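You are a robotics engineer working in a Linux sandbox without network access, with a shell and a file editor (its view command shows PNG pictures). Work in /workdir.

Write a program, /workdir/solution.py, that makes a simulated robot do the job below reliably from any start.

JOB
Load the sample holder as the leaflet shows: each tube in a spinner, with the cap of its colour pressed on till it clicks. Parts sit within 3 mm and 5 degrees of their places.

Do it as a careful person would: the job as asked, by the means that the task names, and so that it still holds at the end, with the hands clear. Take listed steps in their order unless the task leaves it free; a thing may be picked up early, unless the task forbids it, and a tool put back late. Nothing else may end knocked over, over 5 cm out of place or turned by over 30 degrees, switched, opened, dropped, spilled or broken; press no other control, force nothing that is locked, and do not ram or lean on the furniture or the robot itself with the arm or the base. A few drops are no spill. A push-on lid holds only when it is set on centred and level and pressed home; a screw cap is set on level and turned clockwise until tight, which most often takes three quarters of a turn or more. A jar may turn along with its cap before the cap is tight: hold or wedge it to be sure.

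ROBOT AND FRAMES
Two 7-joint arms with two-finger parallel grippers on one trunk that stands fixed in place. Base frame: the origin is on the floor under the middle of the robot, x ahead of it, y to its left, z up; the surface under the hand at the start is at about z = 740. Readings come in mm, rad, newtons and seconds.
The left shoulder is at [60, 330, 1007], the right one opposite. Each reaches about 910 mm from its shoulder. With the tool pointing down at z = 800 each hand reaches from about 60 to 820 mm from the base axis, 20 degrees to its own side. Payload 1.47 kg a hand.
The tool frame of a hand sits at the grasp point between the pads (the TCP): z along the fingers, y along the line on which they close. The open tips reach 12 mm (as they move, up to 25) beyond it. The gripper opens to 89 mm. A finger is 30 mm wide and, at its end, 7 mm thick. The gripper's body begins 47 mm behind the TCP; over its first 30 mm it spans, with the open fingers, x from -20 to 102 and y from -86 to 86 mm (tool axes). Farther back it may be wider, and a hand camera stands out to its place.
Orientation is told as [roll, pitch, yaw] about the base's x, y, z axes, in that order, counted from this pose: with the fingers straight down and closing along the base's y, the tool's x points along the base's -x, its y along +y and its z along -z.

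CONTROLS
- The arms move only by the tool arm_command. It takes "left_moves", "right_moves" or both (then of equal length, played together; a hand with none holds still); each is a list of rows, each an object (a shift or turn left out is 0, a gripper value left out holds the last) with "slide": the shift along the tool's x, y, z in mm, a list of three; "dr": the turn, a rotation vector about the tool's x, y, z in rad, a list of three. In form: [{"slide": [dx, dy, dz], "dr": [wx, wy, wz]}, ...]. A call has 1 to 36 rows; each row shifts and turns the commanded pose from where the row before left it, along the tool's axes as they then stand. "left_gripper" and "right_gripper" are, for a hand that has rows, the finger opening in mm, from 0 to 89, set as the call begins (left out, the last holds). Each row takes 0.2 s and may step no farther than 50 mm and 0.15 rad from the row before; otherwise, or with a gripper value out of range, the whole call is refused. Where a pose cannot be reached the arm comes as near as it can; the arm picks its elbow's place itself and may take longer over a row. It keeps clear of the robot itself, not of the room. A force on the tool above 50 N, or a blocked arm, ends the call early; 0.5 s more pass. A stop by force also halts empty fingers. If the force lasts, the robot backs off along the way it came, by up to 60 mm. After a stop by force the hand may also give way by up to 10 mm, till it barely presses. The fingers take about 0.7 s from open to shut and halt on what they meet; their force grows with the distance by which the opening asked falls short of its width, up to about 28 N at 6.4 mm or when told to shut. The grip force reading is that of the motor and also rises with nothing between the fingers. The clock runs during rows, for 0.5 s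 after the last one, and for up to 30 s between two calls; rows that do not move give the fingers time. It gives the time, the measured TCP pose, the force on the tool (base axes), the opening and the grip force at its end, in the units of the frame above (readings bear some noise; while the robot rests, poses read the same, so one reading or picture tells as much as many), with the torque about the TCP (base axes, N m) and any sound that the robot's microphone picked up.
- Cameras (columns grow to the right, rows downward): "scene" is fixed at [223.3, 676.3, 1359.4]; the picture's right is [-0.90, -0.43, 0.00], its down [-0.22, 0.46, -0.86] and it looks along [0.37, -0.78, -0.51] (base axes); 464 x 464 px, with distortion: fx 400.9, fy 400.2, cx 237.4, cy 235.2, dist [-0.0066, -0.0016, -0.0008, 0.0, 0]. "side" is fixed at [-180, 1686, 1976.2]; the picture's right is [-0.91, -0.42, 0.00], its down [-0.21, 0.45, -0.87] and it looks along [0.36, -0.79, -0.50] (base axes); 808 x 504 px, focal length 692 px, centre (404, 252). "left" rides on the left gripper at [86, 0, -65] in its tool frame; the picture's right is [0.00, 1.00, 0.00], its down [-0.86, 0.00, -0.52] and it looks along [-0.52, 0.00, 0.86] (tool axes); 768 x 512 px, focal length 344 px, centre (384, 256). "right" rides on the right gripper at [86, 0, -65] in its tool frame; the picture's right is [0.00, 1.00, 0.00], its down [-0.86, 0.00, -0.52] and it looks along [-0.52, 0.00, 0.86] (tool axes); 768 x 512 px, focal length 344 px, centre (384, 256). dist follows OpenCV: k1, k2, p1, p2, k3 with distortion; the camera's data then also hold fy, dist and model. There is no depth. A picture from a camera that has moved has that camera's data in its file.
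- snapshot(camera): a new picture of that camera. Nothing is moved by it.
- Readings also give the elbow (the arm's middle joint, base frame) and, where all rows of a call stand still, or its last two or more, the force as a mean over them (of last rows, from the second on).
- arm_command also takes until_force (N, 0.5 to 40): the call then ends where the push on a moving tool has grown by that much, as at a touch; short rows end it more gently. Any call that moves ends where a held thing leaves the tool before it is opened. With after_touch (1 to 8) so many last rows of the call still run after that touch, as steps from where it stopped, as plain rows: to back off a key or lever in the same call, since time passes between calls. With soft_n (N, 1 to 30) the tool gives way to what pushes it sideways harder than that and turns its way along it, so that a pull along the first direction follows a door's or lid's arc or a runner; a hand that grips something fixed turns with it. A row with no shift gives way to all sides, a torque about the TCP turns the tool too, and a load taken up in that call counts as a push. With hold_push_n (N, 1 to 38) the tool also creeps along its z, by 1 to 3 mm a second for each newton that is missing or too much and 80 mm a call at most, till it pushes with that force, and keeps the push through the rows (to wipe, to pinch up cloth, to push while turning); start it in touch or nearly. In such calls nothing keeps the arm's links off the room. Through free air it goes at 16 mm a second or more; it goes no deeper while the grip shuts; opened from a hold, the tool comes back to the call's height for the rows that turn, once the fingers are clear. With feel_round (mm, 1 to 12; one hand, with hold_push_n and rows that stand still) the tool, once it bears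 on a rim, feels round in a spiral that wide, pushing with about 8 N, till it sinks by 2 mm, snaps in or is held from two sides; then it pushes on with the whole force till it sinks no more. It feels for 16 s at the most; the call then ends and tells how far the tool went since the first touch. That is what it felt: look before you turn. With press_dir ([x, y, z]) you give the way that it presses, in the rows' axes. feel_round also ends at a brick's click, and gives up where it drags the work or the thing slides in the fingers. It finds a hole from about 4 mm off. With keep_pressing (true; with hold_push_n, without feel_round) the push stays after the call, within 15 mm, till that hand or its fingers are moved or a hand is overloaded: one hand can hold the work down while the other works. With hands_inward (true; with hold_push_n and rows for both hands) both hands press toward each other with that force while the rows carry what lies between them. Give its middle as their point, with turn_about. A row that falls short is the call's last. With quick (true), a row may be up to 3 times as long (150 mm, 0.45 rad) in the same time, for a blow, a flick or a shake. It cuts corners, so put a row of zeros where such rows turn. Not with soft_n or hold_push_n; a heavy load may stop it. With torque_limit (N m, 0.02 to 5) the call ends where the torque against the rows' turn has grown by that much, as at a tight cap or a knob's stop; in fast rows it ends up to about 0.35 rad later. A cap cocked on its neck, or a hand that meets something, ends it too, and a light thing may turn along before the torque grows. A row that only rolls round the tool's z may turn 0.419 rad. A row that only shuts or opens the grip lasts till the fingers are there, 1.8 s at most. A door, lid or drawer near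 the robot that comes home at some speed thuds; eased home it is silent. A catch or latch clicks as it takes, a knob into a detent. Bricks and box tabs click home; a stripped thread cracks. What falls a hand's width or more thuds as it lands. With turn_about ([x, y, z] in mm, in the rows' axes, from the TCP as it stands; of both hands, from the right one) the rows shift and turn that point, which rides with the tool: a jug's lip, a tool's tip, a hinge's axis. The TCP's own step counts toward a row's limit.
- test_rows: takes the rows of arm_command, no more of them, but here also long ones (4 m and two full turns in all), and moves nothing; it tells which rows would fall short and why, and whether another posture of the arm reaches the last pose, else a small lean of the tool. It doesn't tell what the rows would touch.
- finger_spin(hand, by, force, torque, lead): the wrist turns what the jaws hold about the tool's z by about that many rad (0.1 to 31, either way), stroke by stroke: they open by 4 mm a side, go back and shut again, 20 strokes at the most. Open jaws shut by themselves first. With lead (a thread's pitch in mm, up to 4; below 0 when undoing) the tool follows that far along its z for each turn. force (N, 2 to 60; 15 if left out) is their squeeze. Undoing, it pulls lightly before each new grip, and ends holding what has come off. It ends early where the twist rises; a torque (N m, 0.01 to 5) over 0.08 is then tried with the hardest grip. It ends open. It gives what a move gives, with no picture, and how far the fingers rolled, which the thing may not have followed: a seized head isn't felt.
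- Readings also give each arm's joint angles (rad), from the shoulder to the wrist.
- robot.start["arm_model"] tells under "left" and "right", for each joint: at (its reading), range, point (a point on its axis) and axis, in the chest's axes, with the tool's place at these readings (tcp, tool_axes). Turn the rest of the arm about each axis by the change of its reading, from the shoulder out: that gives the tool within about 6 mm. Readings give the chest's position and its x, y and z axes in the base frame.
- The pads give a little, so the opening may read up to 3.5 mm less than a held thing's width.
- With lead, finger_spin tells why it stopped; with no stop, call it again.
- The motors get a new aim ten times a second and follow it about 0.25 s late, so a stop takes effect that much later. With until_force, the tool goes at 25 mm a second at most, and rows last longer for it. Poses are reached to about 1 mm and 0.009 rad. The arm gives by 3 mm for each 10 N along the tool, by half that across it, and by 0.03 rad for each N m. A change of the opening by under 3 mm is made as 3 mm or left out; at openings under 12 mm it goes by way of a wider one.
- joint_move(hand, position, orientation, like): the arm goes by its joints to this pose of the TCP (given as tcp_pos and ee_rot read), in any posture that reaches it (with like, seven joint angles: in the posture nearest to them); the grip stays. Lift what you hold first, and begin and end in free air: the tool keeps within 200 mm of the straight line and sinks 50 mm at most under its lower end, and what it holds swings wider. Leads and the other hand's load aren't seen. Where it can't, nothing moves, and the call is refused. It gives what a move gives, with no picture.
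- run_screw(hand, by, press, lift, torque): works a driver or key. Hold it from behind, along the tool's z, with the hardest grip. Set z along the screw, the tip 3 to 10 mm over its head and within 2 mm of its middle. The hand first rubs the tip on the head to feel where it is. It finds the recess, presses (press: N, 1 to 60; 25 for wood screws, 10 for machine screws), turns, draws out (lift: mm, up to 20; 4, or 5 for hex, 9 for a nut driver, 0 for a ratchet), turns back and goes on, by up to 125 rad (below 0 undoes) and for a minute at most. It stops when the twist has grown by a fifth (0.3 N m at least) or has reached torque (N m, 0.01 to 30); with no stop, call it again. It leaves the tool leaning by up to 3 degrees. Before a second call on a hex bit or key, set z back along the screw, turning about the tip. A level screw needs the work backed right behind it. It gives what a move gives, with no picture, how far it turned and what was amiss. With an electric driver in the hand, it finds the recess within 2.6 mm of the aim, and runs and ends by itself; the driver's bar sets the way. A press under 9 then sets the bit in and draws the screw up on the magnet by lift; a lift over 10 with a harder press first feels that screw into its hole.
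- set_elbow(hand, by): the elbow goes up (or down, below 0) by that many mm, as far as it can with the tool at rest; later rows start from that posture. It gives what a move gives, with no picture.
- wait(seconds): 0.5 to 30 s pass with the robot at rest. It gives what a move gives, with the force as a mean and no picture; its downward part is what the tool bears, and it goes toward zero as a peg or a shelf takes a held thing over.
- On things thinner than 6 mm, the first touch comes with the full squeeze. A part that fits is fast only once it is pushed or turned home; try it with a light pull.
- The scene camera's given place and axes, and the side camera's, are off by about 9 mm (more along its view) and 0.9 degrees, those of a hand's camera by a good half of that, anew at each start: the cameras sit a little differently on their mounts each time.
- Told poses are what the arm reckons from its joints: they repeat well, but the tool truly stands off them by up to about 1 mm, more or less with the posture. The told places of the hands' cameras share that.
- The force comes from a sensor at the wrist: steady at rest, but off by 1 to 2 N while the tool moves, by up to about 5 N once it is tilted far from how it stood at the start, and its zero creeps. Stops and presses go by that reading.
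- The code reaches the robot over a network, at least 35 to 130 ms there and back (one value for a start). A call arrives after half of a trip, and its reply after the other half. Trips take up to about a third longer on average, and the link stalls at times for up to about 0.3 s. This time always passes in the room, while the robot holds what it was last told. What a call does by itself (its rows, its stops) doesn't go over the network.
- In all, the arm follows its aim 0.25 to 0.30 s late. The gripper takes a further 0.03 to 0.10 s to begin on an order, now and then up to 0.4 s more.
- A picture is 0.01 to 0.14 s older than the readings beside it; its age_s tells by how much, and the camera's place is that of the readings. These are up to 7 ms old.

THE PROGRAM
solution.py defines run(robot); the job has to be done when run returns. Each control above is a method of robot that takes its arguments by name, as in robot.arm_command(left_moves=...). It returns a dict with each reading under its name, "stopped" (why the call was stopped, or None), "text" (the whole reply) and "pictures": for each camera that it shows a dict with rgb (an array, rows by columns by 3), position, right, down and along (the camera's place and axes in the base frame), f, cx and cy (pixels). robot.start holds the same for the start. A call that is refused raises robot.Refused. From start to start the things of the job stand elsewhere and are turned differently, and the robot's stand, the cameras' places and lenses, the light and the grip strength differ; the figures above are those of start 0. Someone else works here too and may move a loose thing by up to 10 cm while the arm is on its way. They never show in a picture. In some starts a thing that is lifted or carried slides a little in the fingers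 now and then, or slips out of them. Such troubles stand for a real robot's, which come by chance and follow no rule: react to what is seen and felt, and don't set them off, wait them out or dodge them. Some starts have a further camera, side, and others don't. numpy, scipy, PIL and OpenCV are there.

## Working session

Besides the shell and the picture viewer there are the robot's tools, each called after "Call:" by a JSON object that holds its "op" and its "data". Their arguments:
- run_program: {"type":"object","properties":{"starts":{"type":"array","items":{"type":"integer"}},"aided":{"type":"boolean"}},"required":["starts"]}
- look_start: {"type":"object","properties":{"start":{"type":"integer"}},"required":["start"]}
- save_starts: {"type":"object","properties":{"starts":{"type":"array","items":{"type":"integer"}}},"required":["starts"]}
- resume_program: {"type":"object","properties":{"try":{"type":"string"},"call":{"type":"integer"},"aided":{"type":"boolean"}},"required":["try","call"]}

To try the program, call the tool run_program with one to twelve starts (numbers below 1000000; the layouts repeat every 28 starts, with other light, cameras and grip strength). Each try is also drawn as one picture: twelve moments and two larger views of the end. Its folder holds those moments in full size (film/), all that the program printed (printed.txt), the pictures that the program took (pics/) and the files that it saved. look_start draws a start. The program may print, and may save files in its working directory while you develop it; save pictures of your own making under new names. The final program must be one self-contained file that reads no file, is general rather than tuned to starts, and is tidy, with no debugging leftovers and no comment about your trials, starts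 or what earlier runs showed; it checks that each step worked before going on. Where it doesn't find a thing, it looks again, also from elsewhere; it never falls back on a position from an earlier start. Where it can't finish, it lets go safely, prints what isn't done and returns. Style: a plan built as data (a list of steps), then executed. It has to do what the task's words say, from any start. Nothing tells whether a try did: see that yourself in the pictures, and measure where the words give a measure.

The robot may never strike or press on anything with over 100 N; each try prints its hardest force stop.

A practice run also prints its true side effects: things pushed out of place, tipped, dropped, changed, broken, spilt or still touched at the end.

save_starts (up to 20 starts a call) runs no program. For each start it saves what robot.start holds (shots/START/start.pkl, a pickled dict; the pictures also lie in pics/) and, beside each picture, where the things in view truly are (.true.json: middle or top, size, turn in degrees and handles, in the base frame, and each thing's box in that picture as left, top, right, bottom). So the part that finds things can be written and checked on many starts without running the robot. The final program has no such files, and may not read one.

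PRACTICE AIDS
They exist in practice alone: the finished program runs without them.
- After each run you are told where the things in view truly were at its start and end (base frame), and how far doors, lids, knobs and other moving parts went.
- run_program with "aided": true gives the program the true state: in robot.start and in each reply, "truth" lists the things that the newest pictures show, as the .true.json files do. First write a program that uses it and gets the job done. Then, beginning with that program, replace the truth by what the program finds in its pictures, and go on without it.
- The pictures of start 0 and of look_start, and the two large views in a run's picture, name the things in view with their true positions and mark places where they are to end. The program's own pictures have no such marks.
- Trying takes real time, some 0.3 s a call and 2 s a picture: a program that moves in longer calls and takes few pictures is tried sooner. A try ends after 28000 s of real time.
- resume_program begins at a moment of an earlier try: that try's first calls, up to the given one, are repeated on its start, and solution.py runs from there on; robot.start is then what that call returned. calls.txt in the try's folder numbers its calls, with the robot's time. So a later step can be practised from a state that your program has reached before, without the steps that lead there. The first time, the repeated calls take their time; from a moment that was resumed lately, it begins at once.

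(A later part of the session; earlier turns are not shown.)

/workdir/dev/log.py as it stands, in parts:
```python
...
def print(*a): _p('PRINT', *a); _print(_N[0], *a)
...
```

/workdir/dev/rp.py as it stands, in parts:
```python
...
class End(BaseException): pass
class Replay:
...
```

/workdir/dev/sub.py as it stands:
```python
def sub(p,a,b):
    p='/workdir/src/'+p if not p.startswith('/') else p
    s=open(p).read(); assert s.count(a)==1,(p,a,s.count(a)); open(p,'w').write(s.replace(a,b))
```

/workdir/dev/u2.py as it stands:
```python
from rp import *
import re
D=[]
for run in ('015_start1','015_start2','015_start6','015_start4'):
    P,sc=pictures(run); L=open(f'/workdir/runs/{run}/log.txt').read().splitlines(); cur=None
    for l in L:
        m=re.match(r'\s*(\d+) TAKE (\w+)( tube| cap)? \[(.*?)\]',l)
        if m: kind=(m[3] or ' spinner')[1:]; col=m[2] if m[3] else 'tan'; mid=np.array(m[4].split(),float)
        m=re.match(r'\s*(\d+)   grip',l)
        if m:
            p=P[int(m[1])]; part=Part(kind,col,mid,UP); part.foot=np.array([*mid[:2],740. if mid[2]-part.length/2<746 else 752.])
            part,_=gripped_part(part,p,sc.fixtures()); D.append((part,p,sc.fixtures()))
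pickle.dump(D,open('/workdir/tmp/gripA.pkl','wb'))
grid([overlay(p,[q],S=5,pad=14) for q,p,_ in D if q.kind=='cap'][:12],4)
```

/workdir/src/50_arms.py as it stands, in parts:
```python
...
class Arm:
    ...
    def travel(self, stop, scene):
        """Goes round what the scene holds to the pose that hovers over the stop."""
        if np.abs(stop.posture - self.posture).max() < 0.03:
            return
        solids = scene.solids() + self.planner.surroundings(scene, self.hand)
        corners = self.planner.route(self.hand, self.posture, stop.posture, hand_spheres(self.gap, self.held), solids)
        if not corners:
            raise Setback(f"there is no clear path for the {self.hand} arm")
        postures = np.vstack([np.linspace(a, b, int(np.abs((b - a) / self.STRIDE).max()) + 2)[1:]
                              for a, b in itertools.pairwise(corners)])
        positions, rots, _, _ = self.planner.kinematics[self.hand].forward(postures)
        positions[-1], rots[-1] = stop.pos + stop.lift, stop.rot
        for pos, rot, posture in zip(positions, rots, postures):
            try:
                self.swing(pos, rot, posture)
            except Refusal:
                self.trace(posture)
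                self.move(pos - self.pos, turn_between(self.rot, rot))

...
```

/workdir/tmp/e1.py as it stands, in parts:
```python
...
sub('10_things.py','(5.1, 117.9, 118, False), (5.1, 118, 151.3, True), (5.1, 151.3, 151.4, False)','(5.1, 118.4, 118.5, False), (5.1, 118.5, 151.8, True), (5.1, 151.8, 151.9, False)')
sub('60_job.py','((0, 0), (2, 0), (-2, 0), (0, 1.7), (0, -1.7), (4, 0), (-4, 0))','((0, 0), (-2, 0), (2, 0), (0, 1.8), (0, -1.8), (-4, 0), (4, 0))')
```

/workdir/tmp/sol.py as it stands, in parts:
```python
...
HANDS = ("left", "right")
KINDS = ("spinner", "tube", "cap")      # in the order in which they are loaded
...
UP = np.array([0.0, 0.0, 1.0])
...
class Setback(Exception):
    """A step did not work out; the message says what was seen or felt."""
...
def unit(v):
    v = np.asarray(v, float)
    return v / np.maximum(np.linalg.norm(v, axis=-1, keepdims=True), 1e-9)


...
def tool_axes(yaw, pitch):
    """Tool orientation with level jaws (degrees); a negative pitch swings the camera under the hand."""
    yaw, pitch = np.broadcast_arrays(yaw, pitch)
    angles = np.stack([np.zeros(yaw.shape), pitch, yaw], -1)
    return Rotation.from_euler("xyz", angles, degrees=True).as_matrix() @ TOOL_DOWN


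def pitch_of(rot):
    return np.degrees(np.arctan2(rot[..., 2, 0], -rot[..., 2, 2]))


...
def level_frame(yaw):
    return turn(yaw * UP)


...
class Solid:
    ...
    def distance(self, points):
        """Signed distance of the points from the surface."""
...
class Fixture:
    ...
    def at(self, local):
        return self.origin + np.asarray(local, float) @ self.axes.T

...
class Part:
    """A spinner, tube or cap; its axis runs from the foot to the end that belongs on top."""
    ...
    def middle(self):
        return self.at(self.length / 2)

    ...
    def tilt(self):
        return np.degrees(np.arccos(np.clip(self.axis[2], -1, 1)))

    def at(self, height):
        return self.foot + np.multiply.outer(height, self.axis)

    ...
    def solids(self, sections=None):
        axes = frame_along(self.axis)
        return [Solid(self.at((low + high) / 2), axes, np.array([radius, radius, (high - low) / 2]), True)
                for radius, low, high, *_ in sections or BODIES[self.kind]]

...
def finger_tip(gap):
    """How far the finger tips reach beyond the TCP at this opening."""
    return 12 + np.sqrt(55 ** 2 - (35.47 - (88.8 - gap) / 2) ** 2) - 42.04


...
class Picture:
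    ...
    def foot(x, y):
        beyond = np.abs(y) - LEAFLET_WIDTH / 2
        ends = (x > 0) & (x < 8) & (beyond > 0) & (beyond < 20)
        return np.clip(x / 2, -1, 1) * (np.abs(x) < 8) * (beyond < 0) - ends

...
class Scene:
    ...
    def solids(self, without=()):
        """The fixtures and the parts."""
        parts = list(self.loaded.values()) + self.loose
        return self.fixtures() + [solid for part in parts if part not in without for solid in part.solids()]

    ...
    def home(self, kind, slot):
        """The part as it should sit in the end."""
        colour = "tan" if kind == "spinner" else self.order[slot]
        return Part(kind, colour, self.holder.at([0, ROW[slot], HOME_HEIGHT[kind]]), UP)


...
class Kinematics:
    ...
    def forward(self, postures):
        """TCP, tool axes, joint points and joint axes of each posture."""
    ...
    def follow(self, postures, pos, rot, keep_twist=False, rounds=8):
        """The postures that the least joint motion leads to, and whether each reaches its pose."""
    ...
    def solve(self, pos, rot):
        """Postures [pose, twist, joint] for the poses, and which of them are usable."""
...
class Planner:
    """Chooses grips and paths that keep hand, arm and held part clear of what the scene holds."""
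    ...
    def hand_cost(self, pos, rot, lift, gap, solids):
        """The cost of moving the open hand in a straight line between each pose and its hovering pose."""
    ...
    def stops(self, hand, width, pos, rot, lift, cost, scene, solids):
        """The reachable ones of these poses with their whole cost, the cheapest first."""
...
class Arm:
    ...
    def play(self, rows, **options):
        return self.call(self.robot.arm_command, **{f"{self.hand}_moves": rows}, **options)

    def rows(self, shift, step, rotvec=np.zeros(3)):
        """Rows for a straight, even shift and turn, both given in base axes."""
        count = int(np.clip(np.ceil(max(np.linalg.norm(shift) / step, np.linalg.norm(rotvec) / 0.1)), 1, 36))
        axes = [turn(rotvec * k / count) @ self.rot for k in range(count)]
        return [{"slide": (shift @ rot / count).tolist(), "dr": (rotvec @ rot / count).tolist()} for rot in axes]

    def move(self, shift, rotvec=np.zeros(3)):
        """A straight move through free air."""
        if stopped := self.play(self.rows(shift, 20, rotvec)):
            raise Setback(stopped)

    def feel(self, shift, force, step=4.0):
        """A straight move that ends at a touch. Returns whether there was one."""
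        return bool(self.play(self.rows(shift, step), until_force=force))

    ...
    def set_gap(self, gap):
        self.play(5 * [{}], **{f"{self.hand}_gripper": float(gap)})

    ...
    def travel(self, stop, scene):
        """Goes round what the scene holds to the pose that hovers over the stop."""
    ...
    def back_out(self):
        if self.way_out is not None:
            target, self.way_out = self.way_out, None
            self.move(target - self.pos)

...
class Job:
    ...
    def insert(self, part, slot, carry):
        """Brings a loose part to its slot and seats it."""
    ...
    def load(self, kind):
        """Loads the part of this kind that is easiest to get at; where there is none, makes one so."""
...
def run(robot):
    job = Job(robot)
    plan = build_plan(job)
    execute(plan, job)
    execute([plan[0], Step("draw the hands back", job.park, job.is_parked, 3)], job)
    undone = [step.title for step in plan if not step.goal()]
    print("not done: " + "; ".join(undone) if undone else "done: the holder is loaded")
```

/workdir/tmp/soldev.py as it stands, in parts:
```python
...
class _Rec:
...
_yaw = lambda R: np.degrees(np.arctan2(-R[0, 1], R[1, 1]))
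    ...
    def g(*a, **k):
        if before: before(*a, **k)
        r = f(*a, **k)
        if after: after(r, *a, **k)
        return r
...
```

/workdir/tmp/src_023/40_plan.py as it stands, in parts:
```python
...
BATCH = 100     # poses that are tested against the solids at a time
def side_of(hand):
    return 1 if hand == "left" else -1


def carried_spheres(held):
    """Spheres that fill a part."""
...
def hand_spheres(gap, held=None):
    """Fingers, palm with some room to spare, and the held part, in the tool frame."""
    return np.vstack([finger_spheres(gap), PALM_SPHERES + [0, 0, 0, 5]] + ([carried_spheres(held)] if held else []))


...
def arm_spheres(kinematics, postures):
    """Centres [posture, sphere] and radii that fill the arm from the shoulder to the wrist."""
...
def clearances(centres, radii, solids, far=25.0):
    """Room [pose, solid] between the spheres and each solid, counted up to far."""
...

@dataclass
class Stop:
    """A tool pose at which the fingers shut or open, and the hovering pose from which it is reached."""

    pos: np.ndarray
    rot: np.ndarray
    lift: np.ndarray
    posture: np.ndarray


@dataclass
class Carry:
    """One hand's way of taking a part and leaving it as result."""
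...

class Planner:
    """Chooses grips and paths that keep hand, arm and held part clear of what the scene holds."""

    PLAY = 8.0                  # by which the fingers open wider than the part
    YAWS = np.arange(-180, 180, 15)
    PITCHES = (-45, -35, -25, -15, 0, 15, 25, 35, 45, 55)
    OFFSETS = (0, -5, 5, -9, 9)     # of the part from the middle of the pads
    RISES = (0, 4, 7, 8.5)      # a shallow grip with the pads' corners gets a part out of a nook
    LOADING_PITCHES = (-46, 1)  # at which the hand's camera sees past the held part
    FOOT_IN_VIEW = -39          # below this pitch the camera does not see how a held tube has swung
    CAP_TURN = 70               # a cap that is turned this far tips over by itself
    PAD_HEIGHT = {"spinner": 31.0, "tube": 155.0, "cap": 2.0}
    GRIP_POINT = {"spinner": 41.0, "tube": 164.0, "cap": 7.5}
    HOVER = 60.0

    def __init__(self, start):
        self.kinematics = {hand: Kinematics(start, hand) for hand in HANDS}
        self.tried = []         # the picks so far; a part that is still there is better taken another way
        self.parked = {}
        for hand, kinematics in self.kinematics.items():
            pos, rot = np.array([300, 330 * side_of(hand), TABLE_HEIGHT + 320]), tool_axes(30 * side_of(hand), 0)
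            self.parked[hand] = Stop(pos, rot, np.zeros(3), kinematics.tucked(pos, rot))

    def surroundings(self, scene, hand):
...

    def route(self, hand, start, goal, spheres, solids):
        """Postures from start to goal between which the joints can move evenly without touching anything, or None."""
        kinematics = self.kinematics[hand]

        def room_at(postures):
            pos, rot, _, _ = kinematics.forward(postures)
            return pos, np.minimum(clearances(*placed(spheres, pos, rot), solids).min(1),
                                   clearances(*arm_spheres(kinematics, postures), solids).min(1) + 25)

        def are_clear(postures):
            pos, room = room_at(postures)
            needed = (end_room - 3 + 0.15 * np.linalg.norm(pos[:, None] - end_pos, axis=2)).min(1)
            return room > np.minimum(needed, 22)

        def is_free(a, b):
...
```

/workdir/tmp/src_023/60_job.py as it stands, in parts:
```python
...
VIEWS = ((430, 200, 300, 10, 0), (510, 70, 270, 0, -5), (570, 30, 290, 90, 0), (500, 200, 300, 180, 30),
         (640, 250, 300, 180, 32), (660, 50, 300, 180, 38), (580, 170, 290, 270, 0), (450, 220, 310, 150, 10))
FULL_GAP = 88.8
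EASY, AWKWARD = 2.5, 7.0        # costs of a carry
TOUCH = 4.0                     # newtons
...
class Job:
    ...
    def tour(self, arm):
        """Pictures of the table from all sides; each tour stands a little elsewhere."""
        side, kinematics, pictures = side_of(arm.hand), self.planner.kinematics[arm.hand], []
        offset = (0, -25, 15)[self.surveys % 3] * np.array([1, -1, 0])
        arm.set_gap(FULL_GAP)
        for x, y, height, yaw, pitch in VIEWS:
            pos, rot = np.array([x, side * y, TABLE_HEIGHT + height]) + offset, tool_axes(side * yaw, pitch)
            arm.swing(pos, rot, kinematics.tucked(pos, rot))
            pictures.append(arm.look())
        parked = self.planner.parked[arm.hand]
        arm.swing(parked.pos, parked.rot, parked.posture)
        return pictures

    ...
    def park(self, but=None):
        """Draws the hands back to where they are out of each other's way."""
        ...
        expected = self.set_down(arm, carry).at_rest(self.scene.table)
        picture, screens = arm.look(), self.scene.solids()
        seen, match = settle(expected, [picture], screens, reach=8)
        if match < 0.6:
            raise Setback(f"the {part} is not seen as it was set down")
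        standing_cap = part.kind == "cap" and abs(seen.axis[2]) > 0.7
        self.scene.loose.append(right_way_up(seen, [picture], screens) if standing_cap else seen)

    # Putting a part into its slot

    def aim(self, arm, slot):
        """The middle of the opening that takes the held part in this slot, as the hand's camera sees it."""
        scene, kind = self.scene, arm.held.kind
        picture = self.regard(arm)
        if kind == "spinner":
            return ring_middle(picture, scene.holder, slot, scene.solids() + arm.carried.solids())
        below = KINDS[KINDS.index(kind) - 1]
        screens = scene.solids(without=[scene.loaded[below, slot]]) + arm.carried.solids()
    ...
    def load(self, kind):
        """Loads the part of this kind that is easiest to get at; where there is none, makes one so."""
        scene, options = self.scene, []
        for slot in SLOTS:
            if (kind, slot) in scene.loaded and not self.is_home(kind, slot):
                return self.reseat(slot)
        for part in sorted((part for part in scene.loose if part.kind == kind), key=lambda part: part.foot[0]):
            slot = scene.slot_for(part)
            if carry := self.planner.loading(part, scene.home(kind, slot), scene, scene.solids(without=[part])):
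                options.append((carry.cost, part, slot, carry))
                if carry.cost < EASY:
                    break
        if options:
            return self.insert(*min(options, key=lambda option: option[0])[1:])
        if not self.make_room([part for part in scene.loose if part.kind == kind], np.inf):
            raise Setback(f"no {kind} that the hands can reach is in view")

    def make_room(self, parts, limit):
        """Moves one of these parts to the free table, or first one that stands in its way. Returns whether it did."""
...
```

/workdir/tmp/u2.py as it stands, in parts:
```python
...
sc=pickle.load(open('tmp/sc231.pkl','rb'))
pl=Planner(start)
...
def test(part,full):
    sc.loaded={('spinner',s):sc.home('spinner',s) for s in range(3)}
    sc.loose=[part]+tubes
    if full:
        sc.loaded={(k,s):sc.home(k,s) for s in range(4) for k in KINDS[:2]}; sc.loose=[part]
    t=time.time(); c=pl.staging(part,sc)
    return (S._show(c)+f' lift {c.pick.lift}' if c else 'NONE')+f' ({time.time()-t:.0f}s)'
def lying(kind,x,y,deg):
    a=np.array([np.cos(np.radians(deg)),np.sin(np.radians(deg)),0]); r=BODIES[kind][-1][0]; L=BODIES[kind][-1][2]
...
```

```bash
cd /workdir && cat tmp/sol.py dev/log.py dev/drop.py > tmp/soldrop.py && sed 's/soldev/soldrop/g' dev/rp.py > dev/rpd.py && cat > tmp/d5.py <<'E'
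import sys; sys.path.insert(0,'/workdir/dev')
from rpd import *
calls=[]
_route=Planner.route
def route(self,hand,start,goal,spheres,solids):
    r=_route(self,hand,start,goal,spheres,solids)
    if S._N[0]>=491: calls.append((S._N[0],hand,start,goal,spheres,solids,r))
    if S._N[0]>=503:
        pickle.dump((calls,R.start),open('tmp/d5.pkl','wb')); raise End()
    return r
Planner.route=route
R=Replay('026_start5')
try: S.run(R)
except End: pass
for c in calls[-6:]: print(c[0],c[1],c[2],c[3],len(c[4]),c[6] and len(c[6]))
E
python3 tmp/d5.py 2>&1 | tail -12
```

```text
67 load spinner 1 of 4: the spinner was let fall
135 load spinner 1 of 4: the spinner was let fall
203 load spinner 1 of 4: the spinner was let fall
272 load spinner 1 of 4: the spinner was let fall
501 load spinner 4 of 4: the fingers shut to 31 mm, not on the spinner
calls 503 cpu 115
491 left [-0.58 -0.91  0.35  2.43  0.27  1.59 -2.97] [-0.04  0.7   0.35  1.6  -0.75  0.57  0.95] 170 None
491 left [-0.58 -0.91  0.35  2.43  0.27  1.59 -2.97] [-0.04  0.71  0.35  1.58 -0.74  0.58  0.94] 170 4
491 left [-0.04  0.71  0.35  1.58 -0.74  0.58  0.94] [ 0.46  0.42  0.    1.86  0.27  1.23 -2.64] 176 4
491 right [-0.49 -0.89  0.3   2.44  0.23  1.57 -2.91] [-0.58 -0.91  0.35  2.43  0.27  1.59 -2.97] 170 2
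493 left [0.4  0.79 0.01 1.08 0.26 1.31 1.38] [-0.04  0.71  0.35  1.58 -0.74  0.58  0.94] 170 3
503 left [-0.01  0.71  0.31  1.59 -0.71  0.56  0.93] [-0.58 -0.91  0.35  2.43  0.27  1.59 -2.97] 170 None
```

```bash
cd /workdir && python3 - <<'E'
import sys; sys.path.insert(0,'dev')
from sub import sub
sub('40_plan.py','''    def route(self, hand, start, goal, spheres, solids):
        """Postures from start to goal between which the joints can move evenly without touching anything, or None."""
''','''    def route(self, hand, start, goal, spheres, solids, berth=BERTHS[0]):
        """Postures from start to goal between which the joints can move evenly without touching anything, or None.

        The hand gives things this berth, less near the two ends of the way.
        """
''')
sub('40_plan.py','''            needed = (end_room - 3 + 0.15 * np.linalg.norm(pos[:, None] - end_pos, axis=2)).min(1)
            return room > np.minimum(needed, 22)
''','''            needed = (end_room - 3 + berth * np.linalg.norm(pos[:, None] - end_pos, axis=2) / 150).min(1)
            return room > np.minimum(needed, berth)
''')
sub('40_plan.py','''    HOVER = 60.0
''','''    HOVER = 60.0
    BERTHS = (22.0, 12.0, 5.0)  # the narrower ones serve where a path must be found
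''')
sub('50_arms.py','''        corners = self.planner.route(self.hand, self.posture, stop.posture, hand_spheres(self.gap, self.held), solids)
        if not corners:
''','''        route = partial(self.planner.route, self.hand, self.posture, stop.posture, hand_spheres(self.gap, self.held))
        corners = next(filter(None, (route(solids, berth) for berth in Planner.BERTHS)), None)
        if not corners:
''')
E
./build.sh && cat > tmp/d5b.py <<'E'
import sys; sys.path.insert(0,'/workdir/dev')
from rp import *
import soldrop
calls,start=pickle.load(open('tmp/d5.pkl','rb')); pl=Planner(start)
n,hand,a,b,sp,sol,_=calls[-1]
rng=np.random.default_rng(0); k=pl.kinematics[hand]
(pos,),(rot,),_,_=k.forward(a)
for berth in Planner.BERTHS:
    r=pl.route(hand,a,b,sp,sol,berth); ok=0
    for i in range(12):
        q=k.follow(a+rng.normal(0,.05,7),pos+rng.normal(0,2,3),rot)[0][0]
        ok+=bool(pl.route(hand,q,b,sp,sol,berth))
    print(berth,r and len(r),ok,'of 12')
E
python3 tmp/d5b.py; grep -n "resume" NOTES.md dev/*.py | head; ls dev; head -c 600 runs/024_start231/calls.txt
```

```text
22.0 None 6 of 12
12.0 3 12 of 12
5.0 3 12 of 12
ba.py
ba2.py
base.py
bias.py
bias2.py
brief.sh
drop.py
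drop_tubes.py
dry.py
e1.py
e2.py
e3.py
e4.py
e5.py
e6.py
f.py
kin.py
lib.py
lint.py
log.py
m.py
mkscene.py
odd.py
prof.py
rp.py
rpd.py
sub.py
sv.py
t2.py
t3.py
t4.py
t5.py
t6.py
t7.py
t8.py
u1.py
u2.py
u3.py
u4.py
u5.py
u6.py
u7.py
u8.py
u9.py
v.py
v1.py
v10.py
v11.py
v12.py
v2.py
v3.py
v4.py
v5.py
v6.py
v7.py
v8.py
v9.py
1 6.7 s joint_move
2 8.4 s arm_command
3 10.1 s joint_move
4 10.2 s snapshot
5 12.3 s joint_move
6 12.4 s snapshot
7 15.8 s joint_move
8 16.0 s snapshot
9 18.3 s joint_move
10 18.4 s snapshot
11 20.5 s joint_move
12 20.6 s snapshot
13 22.2 s joint_move
14 22.4 s snapshot
15 25.1 s joint_move
16 25.2 s snapshot
17 28.7 s joint_move
18 28.8 s snapshot
19 32.6 s joint_move
20 34.3 s arm_command
21 36.5 s joint_move
22 36.6 s snapshot
23 38.0 s joint_move
24 38.1 s snapshot
25 41.5 s joint_move
26 41.6 s snapshot
27 44.0 s joint_move
28 44.1 s snapshot
29 45.6 s joint_move
30 45.7 s snapshot
31 48
```

```bash
cd /workdir; cat > tmp/u4.py <<'E'
import sys; sys.path.insert(0,'/workdir/tmp')
from u2 import *
PIT=(-55,-45,-35,-25,-15,0,15,25,35,45,55,65)
def setup(part,loaded=3):
    sc.loaded={('spinner',s):sc.home('spinner',s) for s in range(loaded)}
    sc.loose=[part]+tubes
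    return sc.solids(without=[part])
def best(width,pos,rot,part,solids,gap_play=8):
    out=[]
    away=np.sign(part.middle[0]-645)
    for d in (away,-away):
        lift=np.tile([45.*d,0,6],(len(pos),1))
        c=pl.hand_cost(pos,rot,lift,width+gap_play,solids)
        for hand in HANDS:
            st=pl.stops(hand,width,pos,rot,lift,c,sc,solids)
            if st: out.append((round(st[0][0],1),int(pitch_of(st[0][1].rot)),int(S._yaw(st[0][1].rot)),int(d)))
    return min(out) if out else None
def grips(part,solids):
    h=np.degrees(np.arctan2(part.axis[1],part.axis[0])); res={}
    for name,width,lo,hi,hs in (('body',25,25,55,(28,35,41,48,55,60)),('stem',17,0,22,(-6,0,6,10))):
        yaw,pitch,ht,rise=np.array(list(itertools.product(h+np.array([0,180]),PIT,hs,(0,4)))).T
        rot,tip=tool_axes(yaw,pitch),finger_tip(width); point=part.at(ht)
        pos=point-rot[:,:,2]*(tip-15); pos[:,2]=point[:,2]-8+rise-tip*rot[:,2,2]+15*np.abs(rot[:,2,0])
        line=(part.at(np.arange(lo+.5,hi))-pos[:,None])@rot
        bite=((np.abs(line[...,0])<15)&(line[...,2]<tip)&(line[...,2]>tip-40)).sum(1)
        k=bite>=5; res[name]=best(width,pos[k],rot[k],part,solids)
    return res
def drags(part,solids):
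    yaw,pitch,ht=np.array(list(itertools.product(Planner.YAWS,[p for p in PIT if abs(p)>10],(5,15,30,40,50)))).T
    rot,tip=tool_axes(yaw,pitch),finger_tip(0); r=np.where(ht<25,8.5,12.5)
    ahead=unit(rot[:,:,2]*[1,1,0]); cross=ahead-np.outer(ahead@part.axis,part.axis)
    corner=part.at(ht)+r[:,None]*(unit(UP+.6*cross))+2*UP
    pos=corner-tip*rot[:,:,2]+15*np.sign(rot[:,2,0])[:,None]*rot[:,:,0]
    return best(0,pos,rot,part,solids,0)
rng=np.random.default_rng(1); tot=Counter()
for i in range(30):
    side=rng.choice([-1,1]); x=645+side*rng.uniform(8,34); y=rng.uniform(-40,120); d=(180 if side>0 else 0)+rng.uniform(-80,80)
    part=lying('spinner',x,y,d); solids=setup(part)
    if min(s.distance(np.array([part.at(h) for h in (8,25,43)])).min() for s in solids[3:6])<12: continue
    now=test(part,False)[:4]!='NONE'; g=grips(part,solids); dr=drags(part,solids)
    tot.update(n=1,now=now,body=bool(g['body']),stem=bool(g['stem']),grip=now or bool(g['body'] or g['stem']),drag=bool(dr),any=now or bool(g['body'] or g['stem'] or dr))
    print(f'{x-645:5.0f}{y:5.0f}{d:5.0f}',now,g,dr,flush=True)
print(tot)
E
python3 tmp/u4.py | sed 's/np.float64//g'
```

```text
  -33  -17   72 True {'body': None, 'stem': None} ((0.4), 14, 29, -1)
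   16   28  232 False {'body': None, 'stem': None} None
  -22  -36   41 False {'body': None, 'stem': ((2.1), 15, -139, -1)} ((0.7), 15, 0, -1)
  -22   13   46 False {'body': None, 'stem': ((1.8), 65, -133, -1)} ((2.0), 65, 150, -1)
  -20  -19  -16 False {'body': ((1.8), 65, 164, -1), 'stem': ((0.1), -14, -15, -1)} ((0.5), 14, 29, -1)
  -13    2   40 False {'body': None, 'stem': ((1.0), 65, -139, -1)} ((9.7), 65, 165, -1)
  -21  117   74 False {'body': None, 'stem': None} None
  -27   47  -36 False {'body': None, 'stem': ((0.6), 54, 144, -1)} ((0.7), 65, -135, -1)
   33   43  119 False {'body': None, 'stem': None} ((0.7), 15, -180, 1)
  -24   84   18 False {'body': ((5.0), 65, -161, -1), 'stem': ((0.1), 0, 18, -1)} ((0.4), 55, -135, -1)
    9   45  173 False {'body': ((2.9), 65, 173, -1), 'stem': None} None
   10   63  236 False {'body': None, 'stem': None} None
  -15   94    2 False {'body': None, 'stem': ((0.1), -15, 1, -1)} ((1.8), 65, -150, -1)
   21   80  124 False {'body': None, 'stem': None} ((9.0), 15, -180, 1)
   26   86  131 False {'body': None, 'stem': None} ((1.3), 15, -180, 1)
   29   -9  113 False {'body': None, 'stem': None} ((0.5), 15, 165, 1)
  -30  100   -4 True {'body': ((1.0), -45, -4, -1), 'stem': ((0.0), 0, -4, -1)} ((0.2), 15, 0, -1)
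   15  -39  203 False {'body': None, 'stem': None} ((1.1), 15, 165, 1)
  -30    5  -46 False {'body': None, 'stem': ((1.3), 65, 134, -1)} ((0.4), 15, 0, -1)
   25   89  254 False {'body': None, 'stem': None} None
   21  103  168 False {'body': ((11.4), 65, 167, -1), 'stem': None} ((1.6), 15, -180, 1)
  -23  -36   28 False {'body': None, 'stem': ((0.1), 15, -152, -1)} ((0.2), 15, 0, -1)
  -29  102   26 False {'body': ((0.8), 65, -154, -1), 'stem': ((0.2), -14, 25, -1)} ((0.3), 15, 0, -1)
   14   83  134 False {'body': None, 'stem': None} None
   10   92  126 False {'body': None, 'stem': None} None
   18   11  211 False {'body': None, 'stem': None} ((5.9), 15, -180, 1)
   18  -39  142 False {'body': None, 'stem': None} ((0.4), 15, -180, 1)
  -19  -23   21 False {'body': ((2.1), 64, -158, -1), 'stem': ((0.1), 14, -158, -1)} ((1.2), 14, 29, -1)
   27   65  169 False {'body': ((2.8), 65, 168, -1), 'stem': None} ((0.1), 15, -180, 1)
  -31   61   50 False {'body': None, 'stem': ((1.8), 65, -130, -1)} ((0.5), 55, -135, -1)
Counter({'n': 30, 'any': 24, 'drag': 23, 'grip': 17, 'stem': 13, 'body': 8, 'now': 2})
```

```bash
cd /workdir && cp -r src tmp/src_026 && python3 - <<'E'
import sys; sys.path.insert(0,'dev')
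from sub import sub
sub('40_plan.py','''class Planner:
    """Chooses grips''','''@dataclass
class Drag:
    """One hand's way of setting its shut fingers on a part and drawing it along by shift."""

    cost: float
    hand: str
    touch: Stop
    shift: np.ndarray


class Planner:
    """Chooses grips''')
sub('40_plan.py','''    def route(self, hand''','''    def dragging(self, part, scene):
        """How to draw a part that cannot be gripped toward more room, or None."""
        solids, spheres = scene.solids(without=[part]), carried_spheres(part)
        shifts = self.DRAG * level_frame(np.radians(self.YAWS[::2])[:, None])[..., 0]
        rooms = [clearances(spheres[:, :3] + share * shifts[:, None], spheres[:, 3], solids, far=40)
                 for share in (0, 0.3, 0.6, 1)]
        is_free = (np.min(rooms, axis=0) > np.minimum(rooms[0], 0) - 2).all(1)
        gains = np.where(is_free, (rooms[-1] - rooms[0]).sum(1), 0)
        yaw, pitch, index = np.array(list(itertools.product(self.YAWS, self.PITCHES, range(len(spheres))))).T
        rot, tops = tool_axes(yaw, pitch), spheres[index, :3] + (spheres[index, 3:] + 2) * UP
        pos = tops - finger_tip(0) * rot[:, :, 2] + 15 * np.sign(pitch)[:, None] * rot[:, :, 0]
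        lift = -self.HOVER * rot[:, :, 2]
        cost = self.hand_cost(pos, rot, lift, 0, solids) + np.linalg.norm(tops - part.middle, axis=1) / 15
        pos, rot, lift, cost = (values[np.argsort(cost)[:BATCH]] for values in (pos, rot, lift, cost))
        drags = []
        for shift, gain in zip(shifts[gains > 10], gains[gains > 10]):
            whole = cost - gain / 10 + self.hand_cost(pos + shift, rot, lift, 0, solids)
            whole += self.hand_cost(pos, rot, np.tile(shift, (len(pos), 1)), 0, solids)
            drags += [Drag(total, hand, touch, shift) for hand in HANDS
                      for total, touch in self.stops(hand, 0, pos, rot, lift, whole, scene, solids)[:1]]
        return min(drags, key=lambda drag: drag.cost, default=None)

    def route(self, hand''')
sub('40_plan.py','''    HOVER = 60.0
''','''    HOVER = 60.0
    DRAG = 45.0
''')
sub('60_job.py','''FULL_GAP = 88.8
''','''LOW_VIEW = (400, 110, 230, -10, -30)    # sees under the holder's top
FULL_GAP = 88.8
''')
sub('60_job.py','''each tour stands a little elsewhere."""''','''each later tour stands a little elsewhere, and also looks from lower."""''')
sub('60_job.py','''in VIEWS:
''','''in (LOW_VIEW, *VIEWS) if self.surveys else VIEWS:
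''')
sub('60_job.py','''    # Putting a part into its slot
''','''    def draw_out(self, drag):
        """Bears lightly on a part with the shut fingers and draws it along; it then has to be found anew."""
        arm, touch = self.arms[drag.hand], drag.touch
        self.park(but=drag.hand)
        arm.set_gap(0)
        arm.travel(touch, self.scene)
        self.scene_holds = False
        arm.way_out = arm.pos
        if arm.feel(touch.pos - arm.pos, TOUCH) or arm.feel(-20 * UP, TOUCH, step=1.5):
            arm.play(arm.rows(drag.shift, 2), hold_push_n=3, press_dir=(-UP @ arm.rot).tolist())
            arm.way_out = arm.way_out + drag.shift
        arm.move(5 * UP)
        arm.back_out()

    # Putting a part into its slot
''')
sub('60_job.py','''        for part in sorted((part for part in scene.loose if part.kind == kind), key=lambda part: part.foot[0]):
''','''        parts = sorted((part for part in scene.loose if part.kind == kind), key=lambda part: part.foot[0])
        for part in parts:
''')
sub('60_job.py','''        if not self.make_room([part for part in scene.loose if part.kind == kind], np.inf):
            raise Setback(f"no {kind} that the hands can reach is in view")
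''','''        if self.make_room(parts, np.inf):
            return None
        if drag := next(filter(None, (self.planner.dragging(part, scene) for part in parts if part.foot[2] < 1e9)), None):
            return self.draw_out(drag)
        raise Setback(f"no {kind} that the hands can reach is in view")
''')
E
./build.sh; cat > tmp/u5.py <<'E'
import sys; sys.path.insert(0,'/workdir/tmp')
from u2 import *
def setup(part,loaded=3):
    sc.loaded={('spinner',s):sc.home('spinner',s) for s in range(loaded)}
    sc.loose=[part]+tubes
    return sc.solids(without=[part])
def show(part):
    t=time.time(); d=pl.dragging(part,sc)
    return d, (f'{d.hand[0]} {d.cost:.1f} p{pitch_of(d.touch.rot):.0f} y{S._yaw(d.touch.rot):.0f} shift {d.shift.round()} at {(d.touch.pos+25*d.touch.rot[:,2]-part.foot)@part.axis:.0f}' if d else 'NONE')+f' {time.time()-t:.1f}s'
rng=np.random.default_rng(1); n=0
for i in range(30):
    side=rng.choice([-1,1]); x=645+side*rng.uniform(8,34); y=rng.uniform(-40,120); d=(180 if side>0 else 0)+rng.uniform(-80,80)
    part=lying('spinner',x,y,d); setup(part); dr,txt=show(part); n+=bool(dr)
    print(f'{x-645:5.0f}{y:5.0f}{d:5.0f}',txt,flush=True)
print(n)
for p in (lying('spinner',660,45,180),): setup(p); print(show(p)[1])
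for x,y in ((620,40),(630,40),(635,40),(645,40),(660,40),(672,40),(678,40)):
  for part in (Part('cap','red',np.array([x,y,752.]),UP),lying('cap',x,y,30)):
    sc.loaded={(k,s):sc.home(k,s) for s in range(4) for k in KINDS[:2]}; sc.loose=[part]; print('cap',x,part.tilt.round(),show(part)[1])
for h in HANDS:
    k=pl.kinematics[h]; s=side_of(h)
    for off in (0,-25,15):
        x,y,z,yaw,pitch=LOW_VIEW; pos=np.array([x+off,s*y-off,740+z]); q,ok=k.solve(pos,tool_axes(s*yaw,pitch)); print(h,off,q[0,2],ok[0], arm_spheres(k,q[0,2])[0][0,1:3].round().tolist())
    print(arm_spheres(k,pl.parked[h].posture)[0][0,1:3].round().tolist())
E
python3 tmp/u5.py
```

```text
  -33  -17   72 l -2.7 p15 y45 shift [-45.  -0.   0.] at -6 0.7s
   16   28  232 NONE 0.3s
  -22  -36   41 r -0.5 p15 y-0 shift [-45.  -0.   0.] at -4 0.5s
  -22   13   46 l 6.9 p55 y-135 shift [-45.  -0.   0.] at 16 0.5s
  -20  -19  -16 r 0.9 p55 y135 shift [-45.  -0.   0.] at 15 0.3s
  -13    2   40 NONE 0.2s
  -21  117   74 NONE 0.3s
  -27   47  -36 l -3.9 p55 y-135 shift [-45.  -0.   0.] at 8 0.9s
   33   43  119 l -1.7 p0 y165 shift [ 39. -22.   0.] at 7 0.7s
  -24   84   18 l -3.5 p55 y-135 shift [-45.  -0.   0.] at 15 0.7s
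    9   45  173 NONE 0.4s
   10   63  236 NONE 0.3s
  -15   94    2 r 10.4 p55 y-180 shift [-45.  -0.   0.] at 16 0.4s
   21   80  124 NONE 0.4s
   26   86  131 l -1.4 p0 y-180 shift [ 39. -22.   0.] at 7 0.5s
   29   -9  113 l -2.9 p15 y150 shift [45.  0.  0.] at -5 0.6s
  -30  100   -4 l -5.7 p0 y15 shift [-45.  -0.   0.] at 7 0.9s
   15  -39  203 l 4.7 p15 y165 shift [39. 22.  0.] at -5 0.3s
  -30    5  -46 l -2.4 p55 y-135 shift [-45.  -0.   0.] at 7 0.7s
   25   89  254 NONE 0.5s
   21  103  168 l -0.4 p0 y-180 shift [ 23. -39.   0.] at 7 0.7s
  -23  -36   28 r -1.6 p15 y-0 shift [-45.  -0.   0.] at -6 0.6s
  -29  102   26 l -6.0 p0 y-0 shift [-45.  -0.   0.] at 7 1.1s
   14   83  134 NONE 0.3s
   10   92  126 NONE 0.4s
   18   11  211 l 28.4 p15 y-180 shift [ 39. -22.   0.] at -6 0.3s
   18  -39  142 r -0.2 p15 y-180 shift [45.  0.  0.] at -5 0.4s
  -19  -23   21 l 1.2 p55 y-180 shift [-45.  -0.   0.] at 15 0.4s
   27   65  169 l -1.8 p15 y-180 shift [45.  0.  0.] at -8 0.5s
  -31   61   50 l -3.8 p55 y-135 shift [-45.  -0.   0.] at 16 0.9s
21
l 30.2 p15 y-180 shift [45.  0.  0.] at -8 0.6s
cap 620 0.0 r 4.6 p55 y-180 shift [-45.  -0.   0.] at 27 0.3s
cap 620 90.0 r 7.4 p55 y-180 shift [-45.  -0.   0.] at 14 0.3s
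cap 630 0.0 NONE 0.3s
cap 630 90.0 NONE 0.3s
cap 635 0.0 NONE 0.3s
cap 635 90.0 NONE 0.3s
cap 645 0.0 NONE 0.4s
cap 645 90.0 NONE 0.4s
cap 660 0.0 NONE 0.4s
cap 660 90.0 NONE 0.4s
cap 672 0.0 NONE 0.3s
cap 672 90.0 NONE 0.3s
cap 678 0.0 NONE 0.4s
cap 678 90.0 NONE 0.4s
left 0 [ 0.3  -0.55  0.35  2.7  -0.11  0.49 -2.58] [ True  True  True  True False] [[-50.0, 346.0, 1283.0], [-3.0, 415.0, 1298.0]]
left -25 [ 0.31 -0.71  0.35  2.8   0.    0.54 -2.69] [ True  True  True  True False] [[-91.0, 359.0, 1262.0], [-46.0, 429.0, 1281.0]]
left 15 [ 0.3  -0.46  0.35  2.64 -0.18  0.47 -2.52] [ True  True  True  True  True] [[-26.0, 338.0, 1292.0], [22.0, 407.0, 1305.0]]
[[-98.0, 205.0, 1226.0], [-127.0, 281.0, 1249.0]]
right 0 [ 0.3  -0.55  0.35  2.7  -0.11  0.49 -2.59] [ True  True  True  True False] [[-50.0, -345.0, 1283.0], [-3.0, -414.0, 1298.0]]
right -25 [ 0.41 -0.56  0.35  2.7  -0.18  0.53 -2.43] [ True  True  True  True  True] [[-51.0, -358.0, 1282.0], [3.0, -421.0, 1297.0]]
right 15 [ 0.24 -0.53  0.35  2.7  -0.06  0.46 -2.68] [ True  True  True  True False] [[-47.0, -338.0, 1285.0], [-4.0, -409.0, 1299.0]]
[[-98.0, -204.0, 1226.0], [-127.0, -281.0, 1249.0]]
```

```bash
cd /workdir && ls && wc -l src/*.py && cat build.sh && diff -r tmp/src_026 src
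```

```text
build.sh
dev
pics
runs
shots
solution.py
src
start0
tmp
   59 src/00_head.py
  195 src/10_things.py
  167 src/20_picture.py
   99 src/22_calib.py
  201 src/24_find.py
   62 src/26_scene.py
   82 src/28_watch.py
   81 src/30_kin.py
  400 src/40_plan.py
  130 src/50_arms.py
  402 src/60_job.py
 1878 total
#!/bin/bash
# ./build.sh -> solution.py with dev logging; ./build.sh final -> clean
cd /workdir; cat src/*.py > tmp/sol.py
if [ "$1" = final ]; then cp tmp/sol.py solution.py; else cat tmp/sol.py dev/log.py > solution.py; fi
cat tmp/sol.py dev/log.py > tmp/soldev.py; python3 -c "import ast;ast.parse(open('solution.py').read())"
if [ "$1" = drop ]; then cat dev/drop.py >> solution.py; fi
diff -r tmp/src_026/40_plan.py src/40_plan.py
87a88,97
> @dataclass
> class Drag:
>     """One hand's way of setting its shut fingers on a part and drawing it along by shift."""
> 
>     cost: float
>     hand: str
>     touch: Stop
>     shift: np.ndarray
> 
> 
101a112
>     DRAG = 45.0
313a325,346
> 
>     def dragging(self, part, scene):
>         """How to draw a part that cannot be gripped toward more room, or None."""
>         solids, spheres = scene.solids(without=[part]), carried_spheres(part)
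>         shifts = self.DRAG * level_frame(np.radians(self.YAWS[::2])[:, None])[..., 0]
>         rooms = [clearances(spheres[:, :3] + share * shifts[:, None], spheres[:, 3], solids, far=40)
>                  for share in (0, 0.3, 0.6, 1)]
>         is_free = (np.min(rooms, axis=0) > np.minimum(rooms[0], 0) - 2).all(1)
>         gains = np.where(is_free, (rooms[-1] - rooms[0]).sum(1), 0)
>         yaw, pitch, index = np.array(list(itertools.product(self.YAWS, self.PITCHES, range(len(spheres))))).T
>         rot, tops = tool_axes(yaw, pitch), spheres[index, :3] + (spheres[index, 3:] + 2) * UP
>         pos = tops - finger_tip(0) * rot[:, :, 2] + 15 * np.sign(pitch)[:, None] * rot[:, :, 0]
>         lift = -self.HOVER * rot[:, :, 2]
>         cost = self.hand_cost(pos, rot, lift, 0, solids) + np.linalg.norm(tops - part.middle, axis=1) / 15
>         pos, rot, lift, cost = (values[np.argsort(cost)[:BATCH]] for values in (pos, rot, lift, cost))
>         drags = []
>         for shift, gain in zip(shifts[gains > 10], gains[gains > 10]):
>             whole = cost - gain / 10 + self.hand_cost(pos + shift, rot, lift, 0, solids)
>             whole += self.hand_cost(pos, rot, np.tile(shift, (len(pos), 1)), 0, solids)
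>             drags += [Drag(total, hand, touch, shift) for hand in HANDS
>                       for total, touch in self.stops(hand, 0, pos, rot, lift, whole, scene, solids)[:1]]
>         return min(drags, key=lambda drag: drag.cost, default=None)
diff -r tmp/src_026/60_job.py src/60_job.py
5a6
> LOW_VIEW = (400, 110, 230, -10, -30)    # sees under the holder's top
31c32
<         """Pictures of the table from all sides; each tour stands a little elsewhere."""
---
>         """Pictures of the table from all sides; each later tour stands a little elsewhere, and also looks from lower."""
35c36
<         for x, y, height, yaw, pitch in VIEWS:
---
>         for x, y, height, yaw, pitch in (LOW_VIEW, *VIEWS) if self.surveys else VIEWS:
152a154,167
>     def draw_out(self, drag):
>         """Bears lightly on a part with the shut fingers and draws it along; it then has to be found anew."""
>         arm, touch = self.arms[drag.hand], drag.touch
>         self.park(but=drag.hand)
>         arm.set_gap(0)
>         arm.travel(touch, self.scene)
>         self.scene_holds = False
>         arm.way_out = arm.pos
>         if arm.feel(touch.pos - arm.pos, TOUCH) or arm.feel(-20 * UP, TOUCH, step=1.5):
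>             arm.play(arm.rows(drag.shift, 2), hold_push_n=3, press_dir=(-UP @ arm.rot).tolist())
>             arm.way_out = arm.way_out + drag.shift
>         arm.move(5 * UP)
>         arm.back_out()
> 
270c285,286
<         for part in sorted((part for part in scene.loose if part.kind == kind), key=lambda part: part.foot[0]):
---
>         parts = sorted((part for part in scene.loose if part.kind == kind), key=lambda part: part.foot[0])
>         for part in parts:
278,279c294,298
<         if not self.make_room([part for part in scene.loose if part.kind == kind], np.inf):
<             raise Setback(f"no {kind} that the hands can reach is in view")
---
>         if self.make_room(parts, np.inf):
>             return None
>         if drag := next(filter(None, (self.planner.dragging(part, scene) for part in parts if part.foot[2] < 1e9)), None):
>             return self.draw_out(drag)
>         raise Setback(f"no {kind} that the hands can reach is in view")
```

```bash
cd /workdir; ls tries 2>/dev/null | tail -30; df -h . | tail -1
```

```text
/dev/vda        252G   14G   68G  17% /
```

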